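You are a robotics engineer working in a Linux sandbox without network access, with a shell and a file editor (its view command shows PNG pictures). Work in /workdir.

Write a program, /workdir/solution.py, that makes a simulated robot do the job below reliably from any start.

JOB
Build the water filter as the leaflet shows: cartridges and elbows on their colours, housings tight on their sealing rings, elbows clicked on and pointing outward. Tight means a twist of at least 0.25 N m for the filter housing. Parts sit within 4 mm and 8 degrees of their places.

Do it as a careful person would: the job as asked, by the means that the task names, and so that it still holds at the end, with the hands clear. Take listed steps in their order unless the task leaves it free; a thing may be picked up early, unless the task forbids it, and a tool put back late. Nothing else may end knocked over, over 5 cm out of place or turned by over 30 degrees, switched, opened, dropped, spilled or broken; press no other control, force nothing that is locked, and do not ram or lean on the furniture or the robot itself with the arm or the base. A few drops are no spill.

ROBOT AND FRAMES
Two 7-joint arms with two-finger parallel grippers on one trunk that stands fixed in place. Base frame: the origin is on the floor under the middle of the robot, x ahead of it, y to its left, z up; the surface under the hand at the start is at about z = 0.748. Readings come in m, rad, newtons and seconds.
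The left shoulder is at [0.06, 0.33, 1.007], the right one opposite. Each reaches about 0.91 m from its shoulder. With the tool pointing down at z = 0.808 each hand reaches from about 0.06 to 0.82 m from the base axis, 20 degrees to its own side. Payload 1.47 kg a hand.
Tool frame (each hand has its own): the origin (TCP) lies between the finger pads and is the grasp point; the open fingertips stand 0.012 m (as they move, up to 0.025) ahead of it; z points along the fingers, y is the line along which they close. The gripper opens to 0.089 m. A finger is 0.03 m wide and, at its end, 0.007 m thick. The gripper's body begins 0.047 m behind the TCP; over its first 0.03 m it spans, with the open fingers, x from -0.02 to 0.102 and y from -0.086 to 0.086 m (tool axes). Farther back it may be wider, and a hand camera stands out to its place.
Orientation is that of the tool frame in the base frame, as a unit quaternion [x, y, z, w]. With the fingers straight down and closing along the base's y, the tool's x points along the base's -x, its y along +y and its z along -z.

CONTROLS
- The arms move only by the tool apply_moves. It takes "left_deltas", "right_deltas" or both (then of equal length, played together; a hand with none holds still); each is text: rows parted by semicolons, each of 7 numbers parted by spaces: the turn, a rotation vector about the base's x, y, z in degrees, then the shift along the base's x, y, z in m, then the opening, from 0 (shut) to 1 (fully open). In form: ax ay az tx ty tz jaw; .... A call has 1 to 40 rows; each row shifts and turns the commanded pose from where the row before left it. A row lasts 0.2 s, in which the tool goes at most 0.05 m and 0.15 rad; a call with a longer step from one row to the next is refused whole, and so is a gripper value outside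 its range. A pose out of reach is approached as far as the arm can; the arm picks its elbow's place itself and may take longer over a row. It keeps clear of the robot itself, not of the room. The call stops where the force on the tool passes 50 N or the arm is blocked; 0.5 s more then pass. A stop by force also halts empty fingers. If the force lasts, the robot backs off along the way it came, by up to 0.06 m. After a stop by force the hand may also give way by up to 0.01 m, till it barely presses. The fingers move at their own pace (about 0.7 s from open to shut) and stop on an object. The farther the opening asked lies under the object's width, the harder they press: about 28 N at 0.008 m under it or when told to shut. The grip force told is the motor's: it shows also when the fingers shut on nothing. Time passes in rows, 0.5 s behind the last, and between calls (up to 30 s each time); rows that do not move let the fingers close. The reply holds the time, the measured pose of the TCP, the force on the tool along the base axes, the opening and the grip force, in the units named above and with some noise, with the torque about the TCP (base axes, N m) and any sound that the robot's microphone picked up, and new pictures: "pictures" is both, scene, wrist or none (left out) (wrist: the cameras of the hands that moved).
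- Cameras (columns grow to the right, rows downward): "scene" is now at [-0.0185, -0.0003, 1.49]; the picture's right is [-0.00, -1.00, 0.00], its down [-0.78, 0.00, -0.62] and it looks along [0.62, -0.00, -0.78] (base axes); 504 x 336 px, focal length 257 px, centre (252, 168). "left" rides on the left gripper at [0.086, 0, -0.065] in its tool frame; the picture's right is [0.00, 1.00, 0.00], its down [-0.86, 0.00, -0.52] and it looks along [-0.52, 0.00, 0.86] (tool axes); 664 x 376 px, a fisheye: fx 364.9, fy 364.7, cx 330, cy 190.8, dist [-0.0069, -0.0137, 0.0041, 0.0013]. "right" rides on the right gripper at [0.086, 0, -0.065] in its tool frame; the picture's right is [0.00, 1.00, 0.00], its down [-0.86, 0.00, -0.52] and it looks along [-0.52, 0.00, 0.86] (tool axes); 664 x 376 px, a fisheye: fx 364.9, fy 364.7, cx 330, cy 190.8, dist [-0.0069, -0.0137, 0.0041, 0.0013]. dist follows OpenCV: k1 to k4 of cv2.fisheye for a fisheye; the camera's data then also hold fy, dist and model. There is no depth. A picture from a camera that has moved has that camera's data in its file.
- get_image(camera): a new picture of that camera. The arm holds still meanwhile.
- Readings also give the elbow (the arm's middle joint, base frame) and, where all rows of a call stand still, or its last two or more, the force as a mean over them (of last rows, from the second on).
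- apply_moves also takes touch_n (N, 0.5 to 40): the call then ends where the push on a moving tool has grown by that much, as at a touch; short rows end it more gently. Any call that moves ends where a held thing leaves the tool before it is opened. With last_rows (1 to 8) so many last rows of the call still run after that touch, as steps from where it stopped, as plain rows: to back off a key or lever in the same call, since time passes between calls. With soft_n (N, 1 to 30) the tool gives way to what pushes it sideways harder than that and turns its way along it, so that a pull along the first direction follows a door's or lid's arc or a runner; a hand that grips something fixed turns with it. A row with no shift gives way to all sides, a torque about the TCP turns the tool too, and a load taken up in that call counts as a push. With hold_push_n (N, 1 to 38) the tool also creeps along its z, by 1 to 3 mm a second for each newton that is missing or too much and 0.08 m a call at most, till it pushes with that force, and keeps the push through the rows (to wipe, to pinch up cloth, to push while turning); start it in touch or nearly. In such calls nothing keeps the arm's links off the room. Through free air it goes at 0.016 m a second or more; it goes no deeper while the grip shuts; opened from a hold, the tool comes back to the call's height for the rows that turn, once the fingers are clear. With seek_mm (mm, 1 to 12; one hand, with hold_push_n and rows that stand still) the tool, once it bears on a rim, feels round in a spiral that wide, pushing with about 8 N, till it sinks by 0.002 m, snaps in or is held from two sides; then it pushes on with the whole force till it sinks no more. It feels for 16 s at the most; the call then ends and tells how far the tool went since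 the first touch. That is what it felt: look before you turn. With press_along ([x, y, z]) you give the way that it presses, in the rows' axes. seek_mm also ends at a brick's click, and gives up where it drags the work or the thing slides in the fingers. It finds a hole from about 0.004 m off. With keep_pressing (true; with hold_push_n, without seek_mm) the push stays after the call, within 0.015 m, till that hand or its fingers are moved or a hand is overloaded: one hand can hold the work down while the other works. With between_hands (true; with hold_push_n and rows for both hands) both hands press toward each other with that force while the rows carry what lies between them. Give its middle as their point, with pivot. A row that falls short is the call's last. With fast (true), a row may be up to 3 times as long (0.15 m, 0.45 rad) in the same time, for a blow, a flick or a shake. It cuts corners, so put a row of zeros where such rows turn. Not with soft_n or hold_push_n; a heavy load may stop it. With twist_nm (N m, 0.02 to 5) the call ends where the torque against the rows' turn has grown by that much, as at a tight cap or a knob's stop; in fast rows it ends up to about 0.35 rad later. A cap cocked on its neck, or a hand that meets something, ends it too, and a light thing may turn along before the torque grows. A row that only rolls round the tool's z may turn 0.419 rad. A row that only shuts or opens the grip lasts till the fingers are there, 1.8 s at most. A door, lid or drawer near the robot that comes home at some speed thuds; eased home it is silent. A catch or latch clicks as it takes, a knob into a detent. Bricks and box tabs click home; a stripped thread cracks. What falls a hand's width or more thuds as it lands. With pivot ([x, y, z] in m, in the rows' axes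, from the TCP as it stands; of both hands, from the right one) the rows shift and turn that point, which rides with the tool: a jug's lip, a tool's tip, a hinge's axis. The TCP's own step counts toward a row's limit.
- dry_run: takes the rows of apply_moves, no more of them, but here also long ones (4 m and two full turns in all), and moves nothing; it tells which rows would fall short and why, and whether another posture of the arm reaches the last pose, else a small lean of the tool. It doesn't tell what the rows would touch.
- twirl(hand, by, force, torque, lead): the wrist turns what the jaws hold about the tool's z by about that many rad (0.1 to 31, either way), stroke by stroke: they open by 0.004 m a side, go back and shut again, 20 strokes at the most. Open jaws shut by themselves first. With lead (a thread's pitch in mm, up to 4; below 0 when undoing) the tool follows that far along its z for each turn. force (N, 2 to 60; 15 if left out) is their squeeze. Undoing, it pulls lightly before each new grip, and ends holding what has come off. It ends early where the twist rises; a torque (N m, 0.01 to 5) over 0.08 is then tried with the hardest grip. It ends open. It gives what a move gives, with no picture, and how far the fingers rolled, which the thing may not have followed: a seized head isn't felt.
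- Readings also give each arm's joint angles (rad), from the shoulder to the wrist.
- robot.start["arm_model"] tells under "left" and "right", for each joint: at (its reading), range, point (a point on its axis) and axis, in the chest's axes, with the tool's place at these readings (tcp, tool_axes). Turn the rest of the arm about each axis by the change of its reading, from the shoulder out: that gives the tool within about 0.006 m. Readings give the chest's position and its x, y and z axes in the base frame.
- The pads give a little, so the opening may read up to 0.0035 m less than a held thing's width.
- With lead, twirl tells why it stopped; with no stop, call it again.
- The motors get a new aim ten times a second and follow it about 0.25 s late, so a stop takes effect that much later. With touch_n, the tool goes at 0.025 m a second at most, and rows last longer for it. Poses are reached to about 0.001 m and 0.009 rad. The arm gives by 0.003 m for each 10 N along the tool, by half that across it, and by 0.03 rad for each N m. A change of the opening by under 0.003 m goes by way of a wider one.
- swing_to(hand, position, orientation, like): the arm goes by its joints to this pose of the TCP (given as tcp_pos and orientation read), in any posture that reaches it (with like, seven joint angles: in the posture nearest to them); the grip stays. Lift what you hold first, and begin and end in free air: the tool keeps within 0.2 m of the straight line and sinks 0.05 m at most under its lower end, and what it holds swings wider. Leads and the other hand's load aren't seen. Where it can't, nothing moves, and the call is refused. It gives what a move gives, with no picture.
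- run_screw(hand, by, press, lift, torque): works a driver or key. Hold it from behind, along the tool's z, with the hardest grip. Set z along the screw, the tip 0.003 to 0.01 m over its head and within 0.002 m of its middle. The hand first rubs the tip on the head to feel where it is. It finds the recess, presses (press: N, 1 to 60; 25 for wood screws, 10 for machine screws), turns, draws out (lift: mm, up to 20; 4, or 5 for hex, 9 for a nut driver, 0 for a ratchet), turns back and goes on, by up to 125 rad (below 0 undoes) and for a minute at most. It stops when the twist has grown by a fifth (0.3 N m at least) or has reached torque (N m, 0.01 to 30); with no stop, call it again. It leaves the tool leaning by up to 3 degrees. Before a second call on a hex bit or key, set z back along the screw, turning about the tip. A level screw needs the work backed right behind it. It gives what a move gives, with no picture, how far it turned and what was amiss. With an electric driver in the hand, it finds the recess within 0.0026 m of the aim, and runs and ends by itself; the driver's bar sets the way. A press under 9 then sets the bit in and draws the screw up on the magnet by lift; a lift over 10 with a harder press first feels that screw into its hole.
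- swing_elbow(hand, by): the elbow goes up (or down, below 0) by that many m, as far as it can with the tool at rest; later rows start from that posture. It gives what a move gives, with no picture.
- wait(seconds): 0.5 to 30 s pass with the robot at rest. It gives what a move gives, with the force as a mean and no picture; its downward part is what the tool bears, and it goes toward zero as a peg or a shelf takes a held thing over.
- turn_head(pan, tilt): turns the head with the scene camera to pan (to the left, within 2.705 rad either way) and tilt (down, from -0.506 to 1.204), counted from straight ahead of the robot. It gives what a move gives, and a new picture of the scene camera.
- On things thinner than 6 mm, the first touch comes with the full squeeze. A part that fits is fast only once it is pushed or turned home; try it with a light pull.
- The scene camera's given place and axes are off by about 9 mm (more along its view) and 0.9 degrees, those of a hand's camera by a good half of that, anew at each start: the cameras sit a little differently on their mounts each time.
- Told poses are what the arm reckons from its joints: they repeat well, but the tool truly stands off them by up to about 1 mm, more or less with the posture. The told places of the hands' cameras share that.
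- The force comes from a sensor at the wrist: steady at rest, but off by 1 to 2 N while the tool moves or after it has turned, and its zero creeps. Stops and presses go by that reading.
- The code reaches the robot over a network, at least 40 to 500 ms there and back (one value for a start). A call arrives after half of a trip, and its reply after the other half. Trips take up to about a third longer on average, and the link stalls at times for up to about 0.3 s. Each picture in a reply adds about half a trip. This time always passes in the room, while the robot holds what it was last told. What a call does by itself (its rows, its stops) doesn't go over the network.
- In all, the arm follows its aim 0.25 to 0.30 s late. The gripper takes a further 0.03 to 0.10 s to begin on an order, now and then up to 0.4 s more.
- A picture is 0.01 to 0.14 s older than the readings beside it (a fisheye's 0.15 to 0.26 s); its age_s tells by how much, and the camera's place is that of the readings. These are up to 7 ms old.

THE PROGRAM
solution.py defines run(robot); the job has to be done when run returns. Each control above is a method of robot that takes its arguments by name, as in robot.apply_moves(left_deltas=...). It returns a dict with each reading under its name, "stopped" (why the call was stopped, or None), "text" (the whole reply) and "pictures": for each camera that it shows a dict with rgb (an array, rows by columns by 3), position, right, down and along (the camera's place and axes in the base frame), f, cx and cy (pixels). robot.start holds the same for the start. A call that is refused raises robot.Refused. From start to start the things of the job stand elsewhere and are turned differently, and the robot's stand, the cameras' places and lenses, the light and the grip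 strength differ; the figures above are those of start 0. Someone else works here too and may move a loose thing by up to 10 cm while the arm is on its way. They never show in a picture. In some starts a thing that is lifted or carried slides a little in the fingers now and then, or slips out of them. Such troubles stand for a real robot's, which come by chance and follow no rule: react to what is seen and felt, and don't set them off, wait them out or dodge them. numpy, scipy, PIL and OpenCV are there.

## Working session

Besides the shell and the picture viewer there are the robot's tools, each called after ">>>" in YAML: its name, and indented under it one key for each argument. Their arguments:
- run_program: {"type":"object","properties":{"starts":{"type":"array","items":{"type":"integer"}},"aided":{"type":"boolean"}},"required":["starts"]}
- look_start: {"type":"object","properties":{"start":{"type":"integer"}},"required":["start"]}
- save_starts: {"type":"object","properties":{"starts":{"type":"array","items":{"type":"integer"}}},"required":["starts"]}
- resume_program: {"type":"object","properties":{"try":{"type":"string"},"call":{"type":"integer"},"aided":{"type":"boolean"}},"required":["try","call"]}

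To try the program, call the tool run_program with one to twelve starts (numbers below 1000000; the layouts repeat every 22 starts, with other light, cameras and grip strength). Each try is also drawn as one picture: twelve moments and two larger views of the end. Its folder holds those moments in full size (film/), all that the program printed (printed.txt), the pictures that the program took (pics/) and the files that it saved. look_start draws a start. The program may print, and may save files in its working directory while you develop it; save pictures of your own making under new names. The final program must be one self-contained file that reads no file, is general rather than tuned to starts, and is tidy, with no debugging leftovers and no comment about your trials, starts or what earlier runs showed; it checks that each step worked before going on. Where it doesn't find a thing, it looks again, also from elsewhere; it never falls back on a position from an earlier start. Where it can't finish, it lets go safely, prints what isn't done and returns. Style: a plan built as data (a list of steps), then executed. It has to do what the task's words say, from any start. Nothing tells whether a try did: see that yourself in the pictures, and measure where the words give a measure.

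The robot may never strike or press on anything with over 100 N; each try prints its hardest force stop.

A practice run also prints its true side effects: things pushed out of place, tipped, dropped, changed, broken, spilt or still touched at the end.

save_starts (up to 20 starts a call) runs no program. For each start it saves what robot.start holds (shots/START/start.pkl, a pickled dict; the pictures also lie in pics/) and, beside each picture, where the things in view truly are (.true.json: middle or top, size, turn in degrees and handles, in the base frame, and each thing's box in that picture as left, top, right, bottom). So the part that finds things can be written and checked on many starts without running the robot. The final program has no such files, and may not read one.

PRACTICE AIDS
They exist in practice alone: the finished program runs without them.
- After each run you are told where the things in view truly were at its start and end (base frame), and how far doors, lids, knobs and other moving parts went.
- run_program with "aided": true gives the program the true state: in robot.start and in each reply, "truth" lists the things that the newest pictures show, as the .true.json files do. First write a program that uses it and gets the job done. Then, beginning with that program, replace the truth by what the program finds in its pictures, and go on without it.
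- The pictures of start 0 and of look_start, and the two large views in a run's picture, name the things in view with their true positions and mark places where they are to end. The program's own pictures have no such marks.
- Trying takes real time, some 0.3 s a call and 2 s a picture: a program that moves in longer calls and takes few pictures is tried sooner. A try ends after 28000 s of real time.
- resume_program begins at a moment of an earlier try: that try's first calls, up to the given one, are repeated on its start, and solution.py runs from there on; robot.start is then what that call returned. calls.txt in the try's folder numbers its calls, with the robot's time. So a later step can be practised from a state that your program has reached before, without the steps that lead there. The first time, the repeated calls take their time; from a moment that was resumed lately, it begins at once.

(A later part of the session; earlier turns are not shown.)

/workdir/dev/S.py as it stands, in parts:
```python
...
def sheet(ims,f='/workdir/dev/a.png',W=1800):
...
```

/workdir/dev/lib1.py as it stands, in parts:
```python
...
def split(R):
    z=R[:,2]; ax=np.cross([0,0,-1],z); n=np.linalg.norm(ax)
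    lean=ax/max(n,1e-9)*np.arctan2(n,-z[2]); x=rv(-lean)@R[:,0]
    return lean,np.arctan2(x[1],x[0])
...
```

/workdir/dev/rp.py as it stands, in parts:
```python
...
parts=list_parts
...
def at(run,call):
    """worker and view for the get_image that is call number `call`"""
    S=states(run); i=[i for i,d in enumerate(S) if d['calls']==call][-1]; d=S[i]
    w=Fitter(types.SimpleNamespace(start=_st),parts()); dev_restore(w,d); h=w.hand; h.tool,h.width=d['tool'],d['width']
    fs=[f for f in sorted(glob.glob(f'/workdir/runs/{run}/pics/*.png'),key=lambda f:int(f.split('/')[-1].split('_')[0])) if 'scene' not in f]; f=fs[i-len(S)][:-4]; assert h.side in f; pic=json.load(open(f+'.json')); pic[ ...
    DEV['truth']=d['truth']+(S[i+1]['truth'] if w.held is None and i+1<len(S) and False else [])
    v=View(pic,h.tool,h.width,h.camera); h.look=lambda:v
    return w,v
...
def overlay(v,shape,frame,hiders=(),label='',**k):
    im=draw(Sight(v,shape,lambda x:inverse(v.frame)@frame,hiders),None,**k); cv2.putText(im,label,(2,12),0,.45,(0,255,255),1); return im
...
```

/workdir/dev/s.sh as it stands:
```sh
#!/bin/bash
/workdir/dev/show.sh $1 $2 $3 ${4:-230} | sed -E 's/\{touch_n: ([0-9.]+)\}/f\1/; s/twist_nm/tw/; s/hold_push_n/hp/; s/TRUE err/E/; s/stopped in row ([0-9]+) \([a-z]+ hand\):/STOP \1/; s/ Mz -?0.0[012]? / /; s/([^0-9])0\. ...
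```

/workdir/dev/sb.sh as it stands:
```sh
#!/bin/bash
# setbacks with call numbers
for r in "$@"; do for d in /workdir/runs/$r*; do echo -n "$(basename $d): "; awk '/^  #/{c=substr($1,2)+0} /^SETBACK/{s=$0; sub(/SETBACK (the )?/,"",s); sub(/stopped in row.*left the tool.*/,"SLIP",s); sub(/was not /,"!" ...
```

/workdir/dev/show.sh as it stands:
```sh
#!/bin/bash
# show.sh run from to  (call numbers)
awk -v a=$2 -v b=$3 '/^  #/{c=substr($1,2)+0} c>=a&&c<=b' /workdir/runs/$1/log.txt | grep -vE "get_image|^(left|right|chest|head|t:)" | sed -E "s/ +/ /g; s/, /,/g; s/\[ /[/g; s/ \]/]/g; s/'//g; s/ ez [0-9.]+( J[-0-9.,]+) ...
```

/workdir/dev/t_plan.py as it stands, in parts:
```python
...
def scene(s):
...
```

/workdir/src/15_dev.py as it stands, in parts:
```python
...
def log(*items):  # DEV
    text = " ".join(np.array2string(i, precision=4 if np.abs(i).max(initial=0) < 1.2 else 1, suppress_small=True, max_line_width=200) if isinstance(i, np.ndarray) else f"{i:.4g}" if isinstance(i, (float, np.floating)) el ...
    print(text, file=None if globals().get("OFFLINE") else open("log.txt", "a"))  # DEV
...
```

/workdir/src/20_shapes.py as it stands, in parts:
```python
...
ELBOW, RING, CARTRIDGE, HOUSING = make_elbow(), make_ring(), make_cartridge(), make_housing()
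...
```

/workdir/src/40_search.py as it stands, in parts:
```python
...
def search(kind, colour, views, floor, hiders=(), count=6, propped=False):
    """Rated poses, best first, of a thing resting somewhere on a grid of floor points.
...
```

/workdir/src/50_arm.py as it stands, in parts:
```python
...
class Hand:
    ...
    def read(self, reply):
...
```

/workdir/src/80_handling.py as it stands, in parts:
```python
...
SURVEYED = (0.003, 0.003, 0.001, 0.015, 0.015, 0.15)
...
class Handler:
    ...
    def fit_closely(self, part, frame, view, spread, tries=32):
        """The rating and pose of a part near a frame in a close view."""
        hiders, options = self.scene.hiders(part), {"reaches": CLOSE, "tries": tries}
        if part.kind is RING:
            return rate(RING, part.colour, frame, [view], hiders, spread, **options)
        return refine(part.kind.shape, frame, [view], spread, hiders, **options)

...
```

>>> run_program:
  starts: [23,24,25,27,28,30,33,34,35,36]
  aided: true

```text
start 23: the program ran to its end; ended at 1407 s after 464 calls; force stops 0; side effects: none; picture: runs/024_start23/film.png
truly, at the start (base frame, m): filter base middle [0.68, 0.109, 0.79], turned -90.0 degrees; sealing ring middle [0.534, 0.198, 0.77], turned -90.0 degrees; white filter cartridge middle [0.853, 0.376, 0.766], turned 88.0 degrees; sealing ring middle [0.535, 0.108, 0.77], turned -90.0 degrees; black filter cartridge middle [0.441, 0.235, 0.788], turned 163.0 degrees; sealing ring middle [0.535, 0.018, 0.77], turned -90.0 degrees; blue filter cartridge middle [0.441, 0.321, 0.788], turned -161.0 degrees; filter housing middle [0.406, -0.141, 0.778], turned 93.0 degrees; filter housing middle [0.837, -0.198, 0.777], turned -94.0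 degrees; filter housing middle [0.671, -0.302, 0.778], turned 180.0 degrees; red elbow connector middle [0.452, -0.073, 0.759], turned 89.0 degrees; blue elbow connector middle [0.762, 0.227, 0.776], turned -23.0 degrees; green draining board middle [0.63, 0.109, 0.758], turned -90.0 degrees
truly, at the end (base frame, m): filter base middle [0.679, 0.109, 0.79], turned -90.0 degrees; sealing ring middle [0.691, 0.197, 0.798], turned -171.0 degrees; white filter cartridge middle [0.69, 0.197, 0.836], turned 17.0 degrees; sealing ring middle [0.691, 0.109, 0.798], turned -159.0 degrees; black filter cartridge middle [0.691, 0.109, 0.836], turned 163.0 degrees; blue filter cartridge middle [0.692, 0.021, 0.836], turned 129.0 degrees; filter housing middle [0.691, 0.021, 0.85], turned 48.0 degrees; filter housing middle [0.691, 0.109, 0.85], turned -78.0 degrees; filter housing middle [0.69, 0.197, 0.85], turned 117.0 degrees; red elbow connector middle [0.66, 0.26, 0.816], turned -90.0 degrees; blue elbow connector middle [0.662, -0.043, 0.815], turned -90.0 degrees
click on the red elbow at the red spigot: the red elbow was not seen where it was expected
click on the red elbow at the red spigot: the red elbow cannot be gripped where it is
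click on the red elbow at the red spigot: the red elbow was not seen where it was expected
click on the red elbow at the red spigot: the red elbow was not seen where it was expected
slip on the ring at the white neck: the ring was not seen home on its place
slip on the ring at the blue neck: the ring was not seen home on its place
slip on the ring at the blue neck: the ring was not seen home on its place
The water filter is built.

start 24: the program ran to its end; ended at 1227 s after 439 calls; force stops 0; side effects: none; picture: runs/024_start24/film.png
truly, at the start (base frame, m): filter base middle [0.67, 0.025, 0.79], turned -89.0 degrees; sealing ring middle [0.523, 0.113, 0.77], turned -89.0 degrees; white filter cartridge middle [0.504, 0.291, 0.8], turned -75.0 degrees; sealing ring middle [0.525, 0.023, 0.77], turned -89.0 degrees; black filter cartridge middle [0.723, 0.251, 0.8], turned 80.0 degrees; sealing ring middle [0.526, -0.067, 0.77], turned -89.0 degrees; blue filter cartridge middle [0.472, 0.41, 0.766], turned 3.0 degrees; filter housing middle [0.619, -0.382, 0.778], turned 0.0 degrees; filter housing middle [0.73, -0.213, 0.809], turned -138.0 degrees; filter housing middle [0.397, -0.22, 0.777], turned -89.0 degrees; red elbow connector middle [0.744, -0.291, 0.776], turned -132.0 degrees; blue elbow connector middle [0.555, 0.257, 0.776], turned -64.0 degrees; green draining board middle [0.62, 0.025, 0.758], turned -89.0 degrees
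truly, at the end (base frame, m): filter base middle [0.67, 0.026, 0.79], turned -89.0 degrees; sealing ring middle [0.679, 0.115, 0.798], turned -167.0 degrees; white filter cartridge middle [0.679, 0.115, 0.836], turned -84.0 degrees; black filter cartridge middle [0.682, 0.027, 0.836], turned -29.0 degrees; blue filter cartridge middle [0.684, -0.062, 0.836], turned -106.0 degrees; filter housing middle [0.684, -0.062, 0.85], turned -177.0 degrees; filter housing middle [0.682, 0.026, 0.85], turned -82.0 degrees; filter housing middle [0.68, 0.114, 0.85], turned 25.0 degrees; red elbow connector middle [0.648, 0.177, 0.816], turned -89.0 degrees; blue elbow connector middle [0.655, -0.126, 0.816], turned -90.0 degrees
slip on the ring at the white neck: the ring was not seen home on its place
slip on the ring at the white neck: the ring was not seen home on its place
slip on the ring at the black neck: the ring was not seen home on its place
slip on the ring at the black neck: the ring was not seen home on its place
slip on the blue cartridge at the blue neck: the left hand stopped in row 8 (left hand): the held thing left the tool; the commanded pose is now the measured one
slip on the blue cartridge at the blue neck: the left hand stopped in row 8 (left hand): the held thing left the tool; the commanded pose is now the measured one
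The water filter is built.

start 25: the program ran to its end; ended at 1107 s after 406 calls; force stops 0; side effects: none; picture: runs/024_start25/film.png
truly, at the start (base frame, m): filter base middle [0.715, -0.051, 0.79], turned -87.0 degrees; sealing ring middle [0.566, 0.031, 0.77], turned -87.0 degrees; white filter cartridge middle [0.452, -0.076, 0.766], turned -83.0 degrees; sealing ring middle [0.57, -0.059, 0.77], turned -87.0 degrees; black filter cartridge middle [0.772, 0.356, 0.788], turned 49.0 degrees; sealing ring middle [0.575, -0.149, 0.77], turned -87.0 degrees; blue filter cartridge middle [0.632, 0.218, 0.8], turned -102.0 degrees; filter housing middle [0.738, -0.416, 0.797], turned -77.0 degrees; filter housing middle [0.619, -0.335, 0.809], turned 30.0 degrees; filter housing middle [0.46, -0.283, 0.778], turned -80.0 degrees; red elbow connector middle [0.743, -0.284, 0.776], turned 37.0 degrees; blue elbow connector middle [0.483, 0.09, 0.757], turned -85.0 degrees; green draining board middle [0.665, -0.054, 0.758], turned -87.0 degrees
truly, at the end (base frame, m): filter base middle [0.715, -0.051, 0.79], turned -87.0 degrees; sealing ring middle [0.723, 0.037, 0.798], turned -112.0 degrees; white filter cartridge middle [0.723, 0.038, 0.836], turned 156.0 degrees; sealing ring middle [0.727, -0.05, 0.798], turned -63.0 degrees; black filter cartridge middle [0.728, -0.05, 0.836], turned 42.0 degrees; blue filter cartridge middle [0.733, -0.139, 0.836], turned -110.0 degrees; filter housing middle [0.732, -0.138, 0.85], turned -20.0 degrees; filter housing middle [0.727, -0.05, 0.85], turned 108.0 degrees; filter housing middle [0.723, 0.037, 0.85], turned -163.0 degrees; red elbow connector middle [0.689, 0.099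, 0.816], turned -88.0 degrees; blue elbow connector middle [0.706, -0.203, 0.815], turned -87.0 degrees
The water filter is built.

start 27: the program ran to its end; ended at 1246 s after 396 calls; force stops 0; side effects: none; picture: runs/024_start27/film.png
truly, at the start (base frame, m): filter base middle [0.672, 0.017, 0.79], turned -89.0 degrees; sealing ring middle [0.526, 0.105, 0.77], turned -89.0 degrees; white filter cartridge middle [0.422, 0.161, 0.788], turned -122.0 degrees; sealing ring middle [0.527, 0.015, 0.77], turned -89.0 degrees; black filter cartridge middle [0.604, 0.307, 0.8], turned 117.0 degrees; sealing ring middle [0.528, -0.075, 0.77], turned -89.0 degrees; blue filter cartridge middle [0.757, 0.221, 0.8], turned 179.0 degrees; filter housing middle [0.69, -0.393, 0.778], turned 8.0 degrees; filter housing middle [0.424, -0.216, 0.777], turned -95.0 degrees; filter housing middle [0.576, -0.257, 0.809], turned -133.0 degrees; red elbow connector middle [0.43, -0.078, 0.764], turned -49.0 degrees; blue elbow connector middle [0.741, 0.393, 0.764], turned -164.0 degrees; green draining board middle [0.622, 0.016, 0.758], turned -89.0 degrees
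truly, at the end (base frame, m): filter base middle [0.672, 0.017, 0.79], turned -89.0 degrees; sealing ring middle [0.683, 0.106, 0.798], turned -176.0 degrees; white filter cartridge middle [0.682, 0.105, 0.836], turned 179.0 degrees; black filter cartridge middle [0.684, 0.017, 0.836], turned 127.0 degrees; blue filter cartridge middle [0.685, -0.071, 0.836], turned 90.0 degrees; filter housing middle [0.685, -0.071, 0.85], turned 58.0 degrees; filter housing middle [0.683, 0.105, 0.85], turned -40.0 degrees; filter housing middle [0.684, 0.017, 0.85], turned -59.0 degrees; red elbow connector middle [0.652, 0.168, 0.816], turned -89.0 degrees; blue elbow connector middle [0.656, -0.135, 0.816], turned -89.0 degrees
click on the red elbow at the red spigot: the red elbow was not seen where it was expected
slip on the ring at the white neck: the ring was not seen home on its place
The water filter is built.

start 28: the program ran to its end; ended at 1332 s after 412 calls; force stops 0; side effects: none; picture: runs/024_start28/film.png
truly, at the start (base frame, m): filter base middle [0.675, 0.014, 0.79], turned -90.0 degrees; sealing ring middle [0.53, 0.104, 0.77], turned -90.0 degrees; white filter cartridge middle [0.583, 0.235, 0.8], turned 28.0 degrees; sealing ring middle [0.53, 0.014, 0.77], turned -90.0 degrees; black filter cartridge middle [0.419, 0.222, 0.765], turned 92.0 degrees; sealing ring middle [0.53, -0.076, 0.77], turned -90.0 degrees; blue filter cartridge middle [0.487, 0.314, 0.8], turned 48.0 degrees; filter housing middle [0.419, -0.262, 0.777], turned 86.0 degrees; filter housing middle [0.81, -0.352, 0.777], turned 45.0 degrees; filter housing middle [0.414, -0.062, 0.797], turned -152.0 degrees; red elbow connector middle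 [0.427, 0.022, 0.764], turned -139.0 degrees; blue elbow connector middle [0.453, 0.151, 0.757], turned 88.0 degrees; green draining board middle [0.625, 0.014, 0.758], turned -90.0 degrees
truly, at the end (base frame, m): filter base middle [0.674, 0.015, 0.79], turned -90.0 degrees; sealing ring middle [0.686, 0.103, 0.798], turned -169.0 degrees; white filter cartridge middle [0.686, 0.103, 0.836], turned -62.0 degrees; black filter cartridge middle [0.686, 0.015, 0.836], turned -65.0 degrees; blue filter cartridge middle [0.686, -0.072, 0.836], turned -52.0 degrees; filter housing middle [0.685, 0.103, 0.85], turned 33.0 degrees; filter housing middle [0.686, -0.073, 0.85], turned -128.0 degrees; filter housing middle [0.686, 0.015, 0.85], turned 143.0 degrees; red elbow connector middle [0.655, 0.167, 0.816], turned -89.0 degrees; blue elbow connector middle [0.656, -0.136, 0.816], turned -90.0 degrees
slip on the ring at the blue neck: the ring was not seen home on its place
The water filter is built.

start 30: the program ran to its end; ended at 1286 s after 392 calls; force stops 0; side effects: none; picture: runs/024_start30/film.png
truly, at the start (base frame, m): filter base middle [0.681, 0.04, 0.79], turned -90.0 degrees; sealing ring middle [0.536, 0.129, 0.77], turned -90.0 degrees; white filter cartridge middle [0.421, 0.161, 0.765], turned -90.0 degrees; sealing ring middle [0.536, 0.039, 0.77], turned -90.0 degrees; black filter cartridge middle [0.662, 0.299, 0.8], turned 170.0 degrees; sealing ring middle [0.536, -0.051, 0.77], turned -90.0 degrees; blue filter cartridge middle [0.536, 0.334, 0.8], turned 86.0 degrees; filter housing middle [0.538, -0.195, 0.809], turned -11.0 degrees; filter housing middle [0.723, -0.371, 0.777], turned 175.0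 degrees; filter housing middle [0.613, -0.34, 0.777], turned 0.0 degrees; red elbow connector middle [0.442, -0.058, 0.764], turned 26.0 degrees; blue elbow connector middle [0.514, 0.268, 0.776], turned 173.0 degrees; green draining board middle [0.631, 0.039, 0.758], turned -90.0 degrees
truly, at the end (base frame, m): filter base middle [0.681, 0.04, 0.79], turned -90.0 degrees; sealing ring middle [0.692, 0.128, 0.798], turned -48.0 degrees; white filter cartridge middle [0.692, 0.127, 0.836], turned 140.0 degrees; sealing ring middle [0.693, 0.039, 0.798], turned -169.0 degrees; black filter cartridge middle [0.693, 0.04, 0.836], turned 140.0 degrees; blue filter cartridge middle [0.693, -0.048, 0.836], turned -24.0 degrees; filter housing middle [0.693, 0.04, 0.85], turned -41.0 degrees; filter housing middle [0.693, -0.048, 0.85], turned -40.0 degrees; filter housing middle [0.692, 0.128, 0.85], turned 75.0 degrees; red elbow connector middle [0.662, 0.191, 0.816], turned -90.0 degrees; blue elbow connector middle [0.664, -0.112, 0.816], turned -90.0 degrees
slip on the white cartridge at the white neck: the left hand stopped in row 31 (left hand): the held thing left the tool; the commanded pose is now the measured one
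screw on the housing at the black neck: the housing was not seen where it was expected
screw on the housing at the white neck: a move was refused: it found no way there; nothing moved
The water filter is built.

start 33: the program ran to its end; ended at 1144 s after 370 calls; force stops 0; side effects: none; picture: runs/024_start33/film.png
truly, at the start (base frame, m): filter base middle [0.67, 0.04, 0.79], turned -90.0 degrees; sealing ring middle [0.525, 0.13, 0.77], turned -90.0 degrees; white filter cartridge middle [0.636, 0.344, 0.8], turned -21.0 degrees; sealing ring middle [0.525, 0.04, 0.77], turned -90.0 degrees; black filter cartridge middle [0.828, 0.348, 0.765], turned -90.0 degrees; sealing ring middle [0.525, -0.05, 0.77], turned -90.0 degrees; blue filter cartridge middle [0.55, 0.34, 0.8], turned 135.0 degrees; filter housing middle [0.426, -0.057, 0.797], turned -173.0 degrees; filter housing middle [0.493, -0.164, 0.809], turned 169.0 degrees; filter housing middle [0.725, -0.182, 0.809], turned -90.0 degrees; red elbow connector middle [0.754, -0.309, 0.757], turned 9.0 degrees; blue elbow connector middle [0.463, 0.071, 0.764], turned 14.0 degrees; green draining board middle [0.62, 0.04, 0.758], turned -90.0 degrees
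truly, at the end (base frame, m): filter base middle [0.67, 0.04, 0.79], turned -90.0 degrees; sealing ring middle [0.681, 0.128, 0.798], turned -49.0 degrees; white filter cartridge middle [0.681, 0.128, 0.836], turned -89.0 degrees; sealing ring middle [0.682, 0.04, 0.798], turned -170.0 degrees; black filter cartridge middle [0.682, 0.04, 0.836], turned 95.0 degrees; blue filter cartridge middle [0.683, -0.048, 0.836], turned 54.0 degrees; filter housing middle [0.681, 0.128, 0.85], turned -112.0 degrees; filter housing middle [0.682, -0.048, 0.85], turned -146.0 degrees; filter housing middle [0.682, 0.04, 0.85], turned 4.0 degrees; red elbow connector middle [0.651, 0.191, 0.816], turned -89.0 degrees; blue elbow connector middle [0.653, -0.112, 0.816], turned -89.0 degrees
The water filter is built.

start 34: the program ran to its end; ended at 1201 s after 394 calls; force stops 0; side effects: none; picture: runs/024_start34/film.png
truly, at the start (base frame, m): filter base middle [0.67, 0.09, 0.79], turned -90.0 degrees; sealing ring middle [0.525, 0.18, 0.77], turned -90.0 degrees; white filter cartridge middle [0.623, 0.384, 0.8], turned 47.0 degrees; sealing ring middle [0.525, 0.09, 0.77], turned -90.0 degrees; black filter cartridge middle [0.442, 0.235, 0.788], turned 104.0 degrees; sealing ring middle [0.525, 0.0, 0.77], turned -90.0 degrees; blue filter cartridge middle [0.388, 0.293, 0.766], turned 93.0 degrees; filter housing middle [0.415, 0.038, 0.797], turned -84.0 degrees; filter housing middle [0.583, -0.159, 0.809], turned -19.0 degrees; filter housing middle [0.753, -0.132, 0.809], turned -94.0 degrees; red elbow connector middle [0.722, -0.239, 0.776], turned -8.0 degrees; blue elbow connector middle [0.703, 0.463, 0.764], turned 150.0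 degrees; green draining board middle [0.62, 0.09, 0.758], turned -90.0 degrees
truly, at the end (base frame, m): filter base middle [0.671, 0.089, 0.79], turned -90.0 degrees; sealing ring middle [0.683, 0.178, 0.798], turned 66.0 degrees; white filter cartridge middle [0.682, 0.177, 0.836], turned 87.0 degrees; black filter cartridge middle [0.683, 0.089, 0.836], turned -166.0 degrees; blue filter cartridge middle [0.683, 0.002, 0.836], turned -167.0 degrees; filter housing middle [0.683, 0.001, 0.85], turned -159.0 degrees; filter housing middle [0.682, 0.177, 0.85], turned -19.0 degrees; filter housing middle [0.683, 0.089, 0.85], turned -29.0 degrees; red elbow connector middle [0.652, 0.241, 0.816], turned -90.0 degrees; blue elbow connector middle [0.654, -0.062, 0.816], turned -90.0 degrees
slip on the ring at the white neck: the ring was not seen home on its place
slip on the ring at the white neck: the ring was not seen home on its place
slip on the blue cartridge at the blue neck: the blue cartridge was not seen where it was expected
screw on the housing at the white neck: the housing was not seen where it was expected
The water filter is built.

start 35: the program ran to its end; ended at 1101 s after 405 calls; force stops 0; side effects: none; picture: runs/024_start35/film.png
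truly, at the start (base frame, m): filter base middle [0.72, 0.04, 0.79], turned -90.0 degrees; sealing ring middle [0.575, 0.13, 0.77], turned -90.0 degrees; white filter cartridge middle [0.466, 0.22, 0.788], turned 75.0 degrees; sealing ring middle [0.575, 0.04, 0.77], turned -90.0 degrees; black filter cartridge middle [0.496, 0.307, 0.788], turned 43.0 degrees; sealing ring middle [0.575, -0.05, 0.77], turned -90.0 degrees; blue filter cartridge middle [0.765, 0.398, 0.788], turned 33.0 degrees; filter housing middle [0.584, -0.265, 0.809], turned -50.0 degrees; filter housing middle [0.446, -0.11, 0.777], turned -85.0 degrees; filter housing middle [0.601, -0.177, 0.809], turned 176.0 degrees; red elbow connector middle [0.477, 0.12, 0.764], turned -93.0 degrees; blue elbow connector middle [0.731, 0.274, 0.776], turned 169.0 degrees; green draining board middle [0.67, 0.04, 0.758], turned -90.0 degrees
truly, at the end (base frame, m): filter base middle [0.72, 0.041, 0.79], turned -90.0 degrees; sealing ring middle [0.732, 0.129, 0.798], turned -160.0 degrees; white filter cartridge middle [0.732, 0.128, 0.836], turned 15.0 degrees; sealing ring middle [0.732, 0.041, 0.798], turned -110.0 degrees; black filter cartridge middle [0.733, 0.041, 0.836], turned 33.0 degrees; blue filter cartridge middle [0.733, -0.047, 0.836], turned -23.0 degrees; filter housing middle [0.732, -0.047, 0.85], turned -14.0 degrees; filter housing middle [0.732, 0.129, 0.85], turned -88.0 degrees; filter housing middle [0.732, 0.041, 0.85], turned 131.0 degrees; red elbow connector middle [0.702, 0.192, 0.815], turned -90.0 degrees; blue elbow connector middle [0.703, -0.111, 0.816], turned -90.0 degrees
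The water filter is built.

start 36: the program ran to its end; ended at 3088 s after 1283 calls; force stops 0; side effects: none; picture: runs/024_start36/film.png
truly, at the start (base frame, m): filter base middle [0.711, 0.046, 0.79], turned -91.0 degrees; sealing ring middle [0.568, 0.139, 0.77], turned -91.0 degrees; white filter cartridge middle [0.556, 0.279, 0.8], turned 56.0 degrees; sealing ring middle [0.566, 0.049, 0.77], turned -91.0 degrees; black filter cartridge middle [0.681, 0.345, 0.8], turned 179.0 degrees; sealing ring middle [0.565, -0.041, 0.77], turned -91.0 degrees; blue filter cartridge middle [0.791, 0.251, 0.8], turned -46.0 degrees; filter housing middle [0.543, -0.262, 0.809], turned -5.0 degrees; filter housing middle [0.574, -0.152, 0.809], turned 150.0 degrees; filter housing middle [0.648, -0.251, 0.809], turned -68.0 degrees; red elbow connector middle [0.669, -0.182, 0.776], turned -169.0 degrees; blue elbow connector middle [0.506, 0.333, 0.764], turned -36.0 degrees; green draining board middle [0.661, 0.047, 0.758], turned -91.0 degrees
truly, at the end (base frame, m): filter base middle [0.711, 0.046, 0.79], turned -91.0 degrees; sealing ring middle [0.725, 0.134, 0.798], turned 58.0 degrees; white filter cartridge middle [0.724, 0.134, 0.836], turned -136.0 degrees; sealing ring middle [0.391, -0.099, 0.75], turned -147.0 degrees; black filter cartridge middle [0.723, 0.046, 0.836], turned 89.0 degrees; sealing ring middle [0.723, 0.046, 0.798], turned -112.0 degrees; blue filter cartridge middle [0.791, 0.251, 0.8], turned -46.0 degrees; filter housing middle [0.543, -0.262, 0.809], turned -5.0 degrees; filter housing middle [0.723, 0.046, 0.85], turned -148.0 degrees; filter housing middle [0.725, 0.134, 0.85], turned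 -35.0 degrees; red elbow connector middle [0.696, 0.198, 0.816], turned -91.0 degrees; blue elbow connector middle [0.691, -0.105, 0.816], turned -91.0 degrees
slip on the ring at the white neck: the ring was not seen home on its place
slip on the ring at the black neck: no way was found to bring the ring to the base
slip on the ring at the blue neck: no way was found to bring the ring to the base
slip on the ring at the blue neck: no way was found to bring the ring to the base
slip on the ring at the blue neck: the left hand stopped in row 8 (left hand): the held thing left the tool; the commanded pose is now the measured one
slip on the ring at the blue neck: no way was found to bring the ring to the base
slip on the ring at the blue neck: the ring was not made out between the fingers
slip on the ring at the blue neck: the ring was not made out between the fingers
slip on the ring at the blue neck: no way was found to bring the ring to the base
slip on the ring at the blue neck: no way was found to bring the ring to the base
slip on the ring at the blue neck: no way was found to bring the ring to the base
slip on the ring at the blue neck: no way was found to bring the ring to the base
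slip on the white cartridge at the white neck: the left hand stopped in row 15 (left hand): the held thing left the tool; the commanded pose is now the measured one
Not done: slip on the ring at the blue neck
Not done: slip on the blue cartridge at the blue neck
Not done: screw on the housing at the blue neck
```

```bash
cd /workdir; dev/sb.sh 024; cat > dev/rings.py <<'EOF'
import sys,re,glob
for d in sorted(sum([glob.glob(f'/workdir/runs/{a}*') for a in sys.argv[1:]],[])):
    L=open(d+'/log.txt').read().splitlines()
    for i,l in enumerate(L):
        if l.startswith('lowered ring'):
            ins=[x for x in L[i-7:i] if x.startswith('inspect')][-1]; sb=[x for x in L[i-7:i] if x.startswith('sight')][-1]
            E=lambda x:[float(v) for v in re.search(r'TRUE err \[(.*?)\]',x)[1].split()] if 'TRUE' in x else [0,0,0]
            T=lambda x:(re.search(r'T\[.*?, .*?, (.*?)\] (\d+)',x) or [0,'?','?'])
            e=[round(a-b,1) for a,b in zip(E(ins),E(sb))]
            f=re.search(r'F (\[.*?\]).* w (\S+) (\S+)',L[i-1])
            print(d[-11:-8]+d[-2:],L[i-1].split()[0],'tilt',ins.split('tilt ')[-1].split()[0],'e',*e,'h %.1f'%(1000*float(l.split()[2])),'stop' if 'stopped' in L[i-1] else '-',f[3],'|',*[f'{T(x)[1][1:]}/{T(x)[2]}' for x in L[i-2:i]+L[i+1:i+3]])
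EOF
python dev/rings.py 024
```

```text
024_start23: 40 red elbow !seen where it w; 45 red elbow cannot be grippe; 53 red elbow !seen where it w; 71 red elbow !seen where it w; 129 ring !seen home on its pla; 174 ring !seen home on its pla; 192 ring !seen home on its pla; 
024_start24: 91 ring !seen home on its pla; 106 ring !seen home on its pla; 136 ring !seen home on its pla; 151 ring !seen home on its pla; 215 left hand SLIP; 225 left hand SLIP; 
024_start25: 
024_start27: 29 red elbow !seen where it w; 101 ring !seen home on its pla; 
024_start28: 132 ring !seen home on its pla; 
024_start30: 129 left hand SLIP; 180 housing !seen where it was; 256 a move was refused: it fou; 
024_start33: 
024_start34: 94 ring !seen home on its pla; 109 ring !seen home on its pla; 194 blue cartridge !seen where; 272 housing !seen where it was; 
024_start35: 
024_start36: 91 ring !seen home on its pla; 211 no way was found to bring ; 334 no way was found to bring ; 441 no way was found to bring ; 538 left hand SLIP; 649 no way was found to bring ; 659 ring !made out between the; 678 ring !made out between the; 790 no way was found to bring ; 893 no way was found to bring ; 998 no way was found to bring ; 1104 no way was found to bring ; 1110 left hand SLIP; 
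02423 #126 tilt 0/0.3 e 0.3 -0.3 1.6 h 8.2 stop 1.8 | .818/0 .808/19 .808/19 .808/19
02423 #141 tilt 1/0.2 e 0.8 -1.1 1.1 h 8.1 stop 3.6 | .818/1 .805/4 .798/0 .798/0
02423 #156 tilt 0/0.9 e 0.8 -1.1 1.5 h 7.4 stop 2.5 | .818/1 .804/2 .798/0 .798/0
02423 #171 tilt 0/1.0 e 0.9 -0.7 1.4 h 10.1 stop 3.5 | .817/0 .808/15 .807/16 .807/16
02423 #189 tilt 16/16.5 e 1.6 -5.9 12.3 h 3.4 stop 0.2 | .808/16 .807/15 .807/15 .807/15
02423 #205 tilt 0/0.4 e -0.7 -0.2 1.4 h 8.3 stop 2.7 | .817/0 .805/0 .798/0 .798/0
02424 #88 tilt 0/0.2 e 0.5 -1.3 2.0 h 10.4 stop 2.1 | .819/0 .807/16 .807/17 .807/17
02424 #103 tilt 0/0.3 e 0.2 -0.9 1.9 h 9.4 stop 2.4 | .818/0 .806/12 .806/12 .806/12
02424 #118 tilt 0/0.3 e 0.6 -1.5 2.3 h 5.8 stop 2.5 | .818/0 .802/0 .798/0 .798/0
02424 #133 tilt 0/0.8 e -0.3 -1.4 1.7 h 9.8 stop 2.9 | .819/1 .807/15 .807/15 .807/15
02424 #148 tilt 0/0.5 e -0.3 -1.3 1.3 h 9.3 stop 2.2 | .818/1 .807/15 .807/15 .807/15
02424 #164 tilt 0/0.6 e 0.1 -0.4 1.7 h 10.6 stop 2.3 | .818/0 .808/0 .798/0 .798/0
02424 #179 tilt 0/0.3 e 0.4 -0.2 1.8 h 6.1 stop 2.6 | .818/0 .803/10 .798/0 .798/0
02425 #97 tilt 1/0.5 e 0.0 0.0 1.8 h 10.3 stop 2.2 | .818/0 .807/9 .798/0 .798/0
02425 #113 tilt 0/0.6 e 0.6 0.5 2.2 h 8.7 stop 2.6 | .818/0 .805/0 .798/0 .798/0
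02425 #128 tilt 1/0.8 e 0.7 0.6 1.8 h 6.3 stop 3 | .818/0 .803/2 .798/0 .798/0
02427 #98 tilt 0/0.7 e -0.1 -0.6 1.9 h 9.4 stop 3.5 | .818/0 .807/14 .807/15 .807/15
02427 #113 tilt 1/1.3 e -0.2 -0.5 1.3 h 5.8 stop 2.1 | .819/0 .802/1 .798/0 .798/0
02427 #128 tilt 1/0.4 e -0.6 -1.2 2.0 h 7.3 stop 2.9 | .818/1 .803/2 .798/0 .798/0
02427 #144 tilt 0/0.4 e 1.3 -0.1 2.0 h 8.7 stop 3.6 | .818/0 .805/4 .798/0 .798/0
02428 #97 tilt 1/0.1 e 0.2 -1.1 1.9 h 5.7 stop 3 | .818/1 .803/1 .798/0 .798/0
02428 #112 tilt 1/0.2 e -0.7 -1.4 1.6 h 7.1 stop 3 | .818/1 .804/8 .798/0 .798/0
02428 #128 tilt 1/0.8 e -0.1 -0.3 0.9 h 8.7 stop 3.2 | .818/0 .807/13 .807/13 .807/13
02428 #144 tilt 0/0.0 e 0.2 0.0 1.6 h 6.5 stop 2.4 | .818/0 .803/0 .798/0 .798/0
02430 #89 tilt 0/0.4 e 0.6 0.0 2.0 h 10.6 stop 3.3 | .817/0 .807/2 .798/0 .798/0
02430 #104 tilt 0/0.9 e 0.3 -0.1 1.9 h 6.4 stop 3.5 | .818/1 .803/9 .798/0 .798/0
02430 #120 tilt 0/0.6 e 0.9 0.5 1.8 h 6.1 stop 2.3 | .818/0 .803/0 .798/0 .798/0
02433 #104 tilt 0/0.2 e 0.7 -0.1 1.0 h 6.3 stop 3.4 | .818/0 .803/0 .798/0 .798/0
02433 #119 tilt 0/0.2 e 0.8 -0.5 1.2 h 5.7 stop 3.3 | .819/0 .802/0 .798/0 .798/0
02433 #135 tilt 1/1.1 e 1.4 -0.7 1.4 h 8.3 stop 2.6 | .819/1 .805/6 .798/0 .798/0
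02434 #91 tilt 0/0.3 e 0.3 -0.5 1.8 h 6.9 stop 2.1 | .818/0 .807/15 .807/15 .807/15
02434 #106 tilt 0/0.7 e 0.3 -0.8 2.2 h 7.8 stop 2.5 | .817/1 .807/17 .807/17 .807/17
02434 #121 tilt 0/0.6 e 0.2 -0.1 1.6 h 7.6 stop 1.9 | .818/0 .804/0 .798/0 .798/0
02434 #136 tilt 0/0.6 e 0.3 -0.8 1.5 h 5.6 stop 2.8 | .818/1 .803/10 .798/0 .798/0
02434 #152 tilt 0/0.4 e 0.4 -0.8 2.1 h 8.3 stop 3.6 | .818/0 .804/0 .798/0 .798/0
02435 #89 tilt 0/0.2 e -0.3 -0.5 1.7 h 5.1 stop 3.5 | .819/0 .802/7 .798/0 .798/0
02435 #104 tilt 1/0.4 e 0.5 -0.2 1.7 h 9.3 stop 3.3 | .818/1 .806/0 .798/0 .798/0
02435 #121 tilt 1/1.0 e 0.9 0.4 1.9 h 8.6 stop 5.6 | .818/0 .805/1 .798/0 .798/0
02436 #88 tilt 0/0.1 e -0.4 -0.3 2.0 h 9.1 stop 3.2 | .818/0 .808/17 .808/17 .808/17
02436 #104 tilt 1/0.7 e -0.5 -0.5 1.5 h 7.0 stop 2.7 | .818/0 .804/0 .798/0 .798/0
02436 #223 tilt 1/0.7 e 0.3 -0.6 1.2 h 8.8 stop 2.9 | .819/1 .805/1 .798/0 .798/0
```

```bash
cd /workdir && grep -A12 "#254 " runs/024_start30/log.txt | cut -c1-190; echo; dev/s.sh 024_start23 24 82 170 | grep -v "^ #\|^review" | cut -c1-170; grep -A3 "#29 " runs/024_start27/log.txt | cut -c1-190;  grep "^found red" runs/024_start27/log.txt | cut -c1-190; grep -h -A1 "#194 \|#272 " runs/024_start34/log.txt | cut -c1-190; grep -h -A1 "#180 " runs/024_start30/log.txt | cut -c1-190
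```

```text
  #254 t803 r n2  p [0.6129, -0.3784, 0.7816] F [0.3, 0.2, -0.1] M [0.02, 0.02, 0.01] w 0.0589 27.1 ez 0.98 J1.8,-1.6,-1.8,1.6,-0.6,1.1,-1.8   T[0.614, -0.34, 0.777] 90/0
  #255 t809 r n30  p [0.6796, 0.066, 1.0151] F [4.4, -1.5, 0.5] M [0.17, 0.66, 0.19] w 0.0589 27.1 ez 1.13 J3.1,-1.1,-1.6,1.2,-1.5,1.4,-1.9  {'right hand out of reach, approached as far as t
  #256 t816 r n30  p [0.5594, -0.3007, 1.0809] F [3.4, -1.1, -3.6] M [0.18, 0.52, 0.0] w 0.0589 27.3 ez 1.23 J2.0,-0.8,-1.4,1.6,-0.7,1.7,0.6   T[0.574, -0.3, 1.045] 29/174
SETBACK a move was refused: it found no way there; nothing moved
  #257 t822 r n21  p [0.3648, -0.1074, 0.8597] F [2.5, -1.7, -4.9] M [0.45, 0.53, 0.06] w 0.0589 27.5 ez 1.22 J1.9,-0.8,-1.5,2.4,-0.3,0.9,1.6   T[0.361, -0.103, 0.822] 1/125
  #258 t826 r n32 {'touch_n': 2.5} p [0.365, -0.1071, 0.8362] F [0.3, 0.1, 0.5] M [-0.1, -0.01, 0.02] w 0.0589 27.5 ez 1.22 J2.0,-0.8,-1.6,2.5,-0.4,0.8,1.6 stopped in row 17 (right hand): th
  #259 t828 r n2  p [0.365, -0.1071, 0.8362] F [-0.1, 0.3, 0.0] M [-0.04, -0.01, 0.01] w 0.0691 0.1 ez 1.22 J2.0,-0.8,-1.6,2.5,-0.4,0.8,1.6   T[0.361, -0.102, 0.797] 0/125
  #260 t830 r n7  p [0.3651, -0.1071, 0.881] F [-0.1, 0.1, 0.0] M [-0.02, -0.01, 0.0] w 0.0691 0.1 ez 1.22 J1.9,-0.8,-1.5,2.4,-0.3,0.9,1.6   T[0.361, -0.102, 0.797] 0/125
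  #261 t835 r n18  p [0.2788, -0.1544, 0.9878] F [0.5, 1.4, 2.7] M [-0.18, 0.3, -0.11] w 0.0888 0 ez 1.19 J1.4,-1.1,-0.3,2.8,-0.8,1.3,1.5   T[0.361, -0.102, 0.797] 0/125
  #262 get_image
  #263 t839 r n11  p [0.2791, -0.0139, 0.988] F [0.9, 1.2, 2.8] M [-0.16, 0.33, -0.1] w 0.0888 0 ez 1.29 J1.6,-0.5,-0.3,2.5,-0.8,1.1,1.7   T[0.361, -0.102, 0.797] 0/125
  #264 get_image
found pale housing 0.717 [ 0.3613 -0.1011  0.7479] [-0.0063 -0.0077  0.9999] False TRUE err [-0.   0.5  0.4] at [0.361, -0.102, 0.797] tilt 0/0.6 yaw 125.0

calibrate [-3.3 1.7 -7.3 -1.2 0. 8.3] [-4. 1.4 -7.1 -4. 5.8 8.2 .1 -.4 -.5 -0. -0. .8] .854
found pale housing .769 [.670 -.251 .778] [-.001 -.999 .015] False E [-.8 1.3 1.] at [.671,-.302,.778] tilt 90/89.1 yaw 180.0
found pale housing .750 [.785 -.193 .778] [.997 -.076 .003] False E [-1.9 .7 1.3] at [.837,-.198,.777] tilt 90/89.8 yaw -94.0
found pale housing .621 [.455 -.138 .778] [-.998 -.046 .002] False E [-.2 -.1 .2] at [.406,-.141,.778] tilt 90/89.9 yaw 93.0
found blue cartridge .874 [.44 .321 .748] [.009 .003 .999] False E [-.6 .6 .1] at [.441,.321,.788] tilt 0/.6 yaw -161.0
found grey cartridge .873 [.440 .235 .748] [-.000 .000 1.] False E [-.7 .4 .5] at [.441,.235,.788] tilt 0/.0 yaw 163.0
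found grey cartridge .761 [.812 .377 .766] [.999 -.031 .001] False E [-.4 -.2 .9] at [.853,.376,.766] tilt 90/89.9 yaw 88.0
found blue elbow .655 [.759 .228 .760] [-.006 .001 1.] False E [.3 .1 .7] at [.762,.227,.776] tilt 0/.4 yaw -23.0
found red elbow .612 [.468 -.070 .758] [-.999 .042 .009] False E [.1 -.4 -.7] at [.452,-.073,.759] tilt 90/89.5 yaw 89.0
found dark line ring .913 [.534 .018 .768] [-.002 .005 1.] False E [-.9 .4 .7] at [.535,.018,.77] tilt 0/.3 yaw -90.0
found dark line ring .911 [.533 .198 .768] [-.000 -.008 1.] False E [-.5 .7 1.1] at [.534,.198,.77] tilt 0/.5 yaw -90.0
found dark line ring .900 [.533 .108 .769] [-.001 .004 1.] False E [-1.2 .6 1.2] at [.535,.108,.77] tilt 0/.3 yaw -90.0
===== click on the red elbow at the red spigot
leg housing right tilt -90 w .059 cost .037 .000 .038 to [.42 -.252 .777] [-1. 0. 0.] False
confirm housing .678 [-.250 -.530 -.064] [.003 -.066 -.094] E [-.5 -.6 .1] at [.406,-.141,.778] tilt 90/89.9 yaw 93.0
inspect housing .717 [.224 .252 -.889] [-.000 -.112 -.251] E [.5 .3 1.4] at [.37,-.252,.802] tilt 90/90.2 yaw 89.0
leg red elbow left tilt 60 w .028 cost 1.296 1.006 5.348 to [.36 .1 .748] [0. 0. 1.] False
confirm red elbow .484 [.485 .750 -.598] [-.2 -.5 2.5] E [.7 -.4 -1.5] at [.452,-.073,.759] tilt 90/89.9 yaw 89.0
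SETBACK the red elbow was not seen where it was expected
found red elbow .499 [.469 -.07 .762] [-.977 .020 -.208] True E [1.6 -.2 .5] at [.452,-.073,.759] tilt 90/102.1 yaw 89.0
SETBACK the red elbow cannot be gripped where it is
found red elbow .517 [.469 -.069 .757] [-.999 -.014 .002] False E [.7 0. -1.7] at [.452,-.073,.759] tilt 90/89.9 yaw 89.0
leg red elbow right tilt 60 w .028 cost 1.129 1.51 5.72 to [.36 .1 .748] [0. 0. 1.] False
confirm red elbow .480 [-.460 -.362 .273] [-.033 -.097 -.906] E [.2 -.1 -1.4] at [.452,-.073,.759] tilt 90/90.0 yaw 89.0
SETBACK the red elbow was not seen where it was expected
found red elbow .550 [.468 -.070 .758] [-.999 .010 -.039] True E [.1 -.5 -.3] at [.452,-.073,.759] tilt 90/92.3 yaw 89.0
leg red elbow right tilt 60 w .028 cost 2.001 1.168 6.25 to [.36 .1 .748] [0. 0. 1.] False
confirm red elbow .568 [1.7 .6 -1.2] [-.823 .963 .397] E [1.8 0. -1.2] at [.452,-.073,.759] tilt 90/91.3 yaw 89.0
inspect red elbow .826 [-.4 1.6 -2.2] [5.2 1.2 -1.8] E [.2 -.3 0.] at [.358,.095,.791] tilt 2/1.4 yaw 66.0
leg red elbow left tilt 0 w .02 cost .082 1 1.082 to [.660 .257 .806] [0. 0. 1.] True
confirm red elbow .047 [-1.5 1. 0.] [.2 .3 3.7] E [41.8 -38.4 .5] at [.315,.136,.764] tilt 0/.5 yaw 54.0
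SETBACK the red elbow was not seen where it was expected
found red elbow .658 [.317 .139 .748] [.003 -.002 1.] False E [-0. 1. 1.3] at [.315,.136,.764] tilt 0/.2 yaw 54.0
leg red elbow left tilt 15 w .02 cost .138 1.119 1.258 to [.660 .257 .806] [0. 0. 1.] True
confirm red elbow .824 [.745 -.503 .169] [.166 -.442 -.387] E [.6 .4 1.4] at [.315,.136,.764] tilt 0/.4 yaw 54.0
  #29 get_image
confirm red elbow 0.1147 [ 6.1  3.  -0. ] [-0.1 -0.1 12.8] TRUE err [ 28.8 -61.4   1.7] at [0.406, -0.014, 0.764] tilt 0/0.4 yaw -48.0
SETBACK the red elbow was not seen where it was expected
  #30 t123 r n29  p [0.3383, -0.1622, 0.9889] F [0.0, -1.2, 2.3] M [0.09, 0.39, 0.02] w 0.0888 0.1 ez 1.21 J0.2,-1.0,0.5,2.8,0.1,0.8,0.5   T[0.406, -0.014, 0.764] 0/-48
found red elbow 0.6414 [ 0.4316 -0.0805  0.7492] [0.006  0.0038 1.    ] False TRUE err [-0.7  0.2  1.8] at [0.43, -0.078, 0.764] tilt 0/0.4 yaw -49.0
found red elbow 0.7076 [ 0.4077 -0.0164  0.7486] [-0.0007 -0.0151  0.9999] False TRUE err [-0.8 -0.   1.1] at [0.406, -0.014, 0.764] tilt 0/0.9 yaw -48.0
  #194 get_image
confirm blue cartridge 0.1057 [-1.2  1.2  0.2] [ 0. -0. -3.] TRUE err [17.5 -9.9  0.2] at [0.3, 0.169, 0.766] tilt 90/90.1 yaw 150.0
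--
  #272 get_image
confirm housing 0.05772 [ 0.8114  0.5641 -0.1881] [-0.1142 -0.0307 -0.1036] TRUE err [29.3 73.6  2.2] at [0.387, -0.034, 0.797] tilt 0/0.7 yaw -84.0
  #180 get_image
confirm housing 0.1212 [ 6.7 -1.1  0.5] [-0.1686  0.0278 -0.0964] TRUE err [-55.7  20.3   1.6] at [0.6, -0.216, 0.809] tilt 0/0.1 yaw -16.0
```

```bash
cd /workdir/dev && python - <<'EOF'
from rp import *
ims=[]
for run,c in(('024_start23',40),('024_start23',53)):
    w,v=at(run,c); p=w.scene.parts[0]; s,f=w.fit_closely(p,p.frame,v,SURVEYED); ims.append(overlay(v,ELBOW.shape,f,label=f'{s:.2f}',sc=3))
sheet(ims)
EOF
cd ..; dev/s.sh 024_start34 183 200 150 | grep -v "^review" | cut -c1-150
```

```text
confirm blue cartridge .808 [-.134 -.238 -.775] [-.004 .075 -.259] E [.8 -.4 1.2] at [.388,.293,.766] tilt 90/90.3 yaw 93.0
 #184 l n12 f5 p [.3892,.2926,.7785] F [-.2,-.2,.0] w .0452 0 T[.388,.293,.766] 90/93
 #185 l n2 p [.3892,.2926,.7785] F [-.2,-.1,.1] w .0341 27.9 T[.388,.293,.766] 90/93
 #186 l n32 p [.3201,.1583,.8033] F [-2.4,1.2,-1.0] Mz -.04 w .0341 27.5 T[.32,.159,.79] 90/-29
 #187 l n3 p [.3192,.157,.8022] F [-2.3,1.2,-1.3] Mz -.04 w .0341 27.8 T[.32,.158,.789] 90/-29
inspect blue cartridge .794 [-.397 .085 -.075] [-0. .603 -.138] E [-.5 -.5 1.9] at [.32,.158,.789] tilt 90/89.4 yaw -29.0
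 #189 l n5 p [.3195,.1565,.785] F [-2.5,1.3,-1.1] Mz -.03 w .0341 28.1 T[.32,.158,.772] 90/-31
 #190 l n21 f2.5 p [.3201,.1561,.7785] F [-.2,-.2,.2] w .0341 28.3 TOUCH 7 T[.32,.157,.766] 90/-30
 #191 l n2 p [.3196,.157,.7786] F [-.3,.2,.2] w .0445 .2 T[.316,.16,.766] 90/-30
 #192 l n7 p [.3188,.1574,.8237] F [.0,-.1,-.2] w .0439 0 T[.3,.169,.766] 90/150
leg blue cartridge left tilt 135 w .034 cost .409 .485 .895 to [.682 .002 .884] [0. -0. -1.] True
 #193 l n19 p [.3329,.1808,.8239] F [.9,-.8,.0] Mz -.18 w .0439 0 T[.3,.169,.766] 90/150
confirm blue cartridge .105 [-1.2 1.2 .2] [0. -0. -3.] E [17.5 -9.9 .2] at [.3,.169,.766] tilt 90/90.1 yaw 150.0
SETBACK the blue cartridge was not seen where it was expected
 #195 l n28 p [.2275,.076,.9873] F [2.3,-.9,-.6] Mz .08 w .0889 0 T[.3,.169,.766] 90/150
 #197 l n11 p [.2273,.2157,.9871] F [2.0,-1.0,-.5] Mz .09 w .0889 .1 T[.3,.169,.766] 90/150
found blue cartridge .809 [.279 .134 .767] [.504 .863 .004] False E [0. -.1 1.2] at [.3,.169,.766] tilt 90/89.7 yaw 150.0
leg blue cartridge left tilt -45 w .034 cost .744 .485 1.231 to [.682 .002 .804] [0. 0. 1.] True
 #199 l n32 p [.3057,.1975,.8239] F [.9,-.3,-.3] Mz -.15 w .0445 .1 T[.3,.169,.766] 90/150
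confirm blue cartridge .841 [.791 .787 .817] [-.365 .213 -.058] E [.9 .6 1.7] at [.3,.169,.766] tilt 90/90.1 yaw 150.0
```

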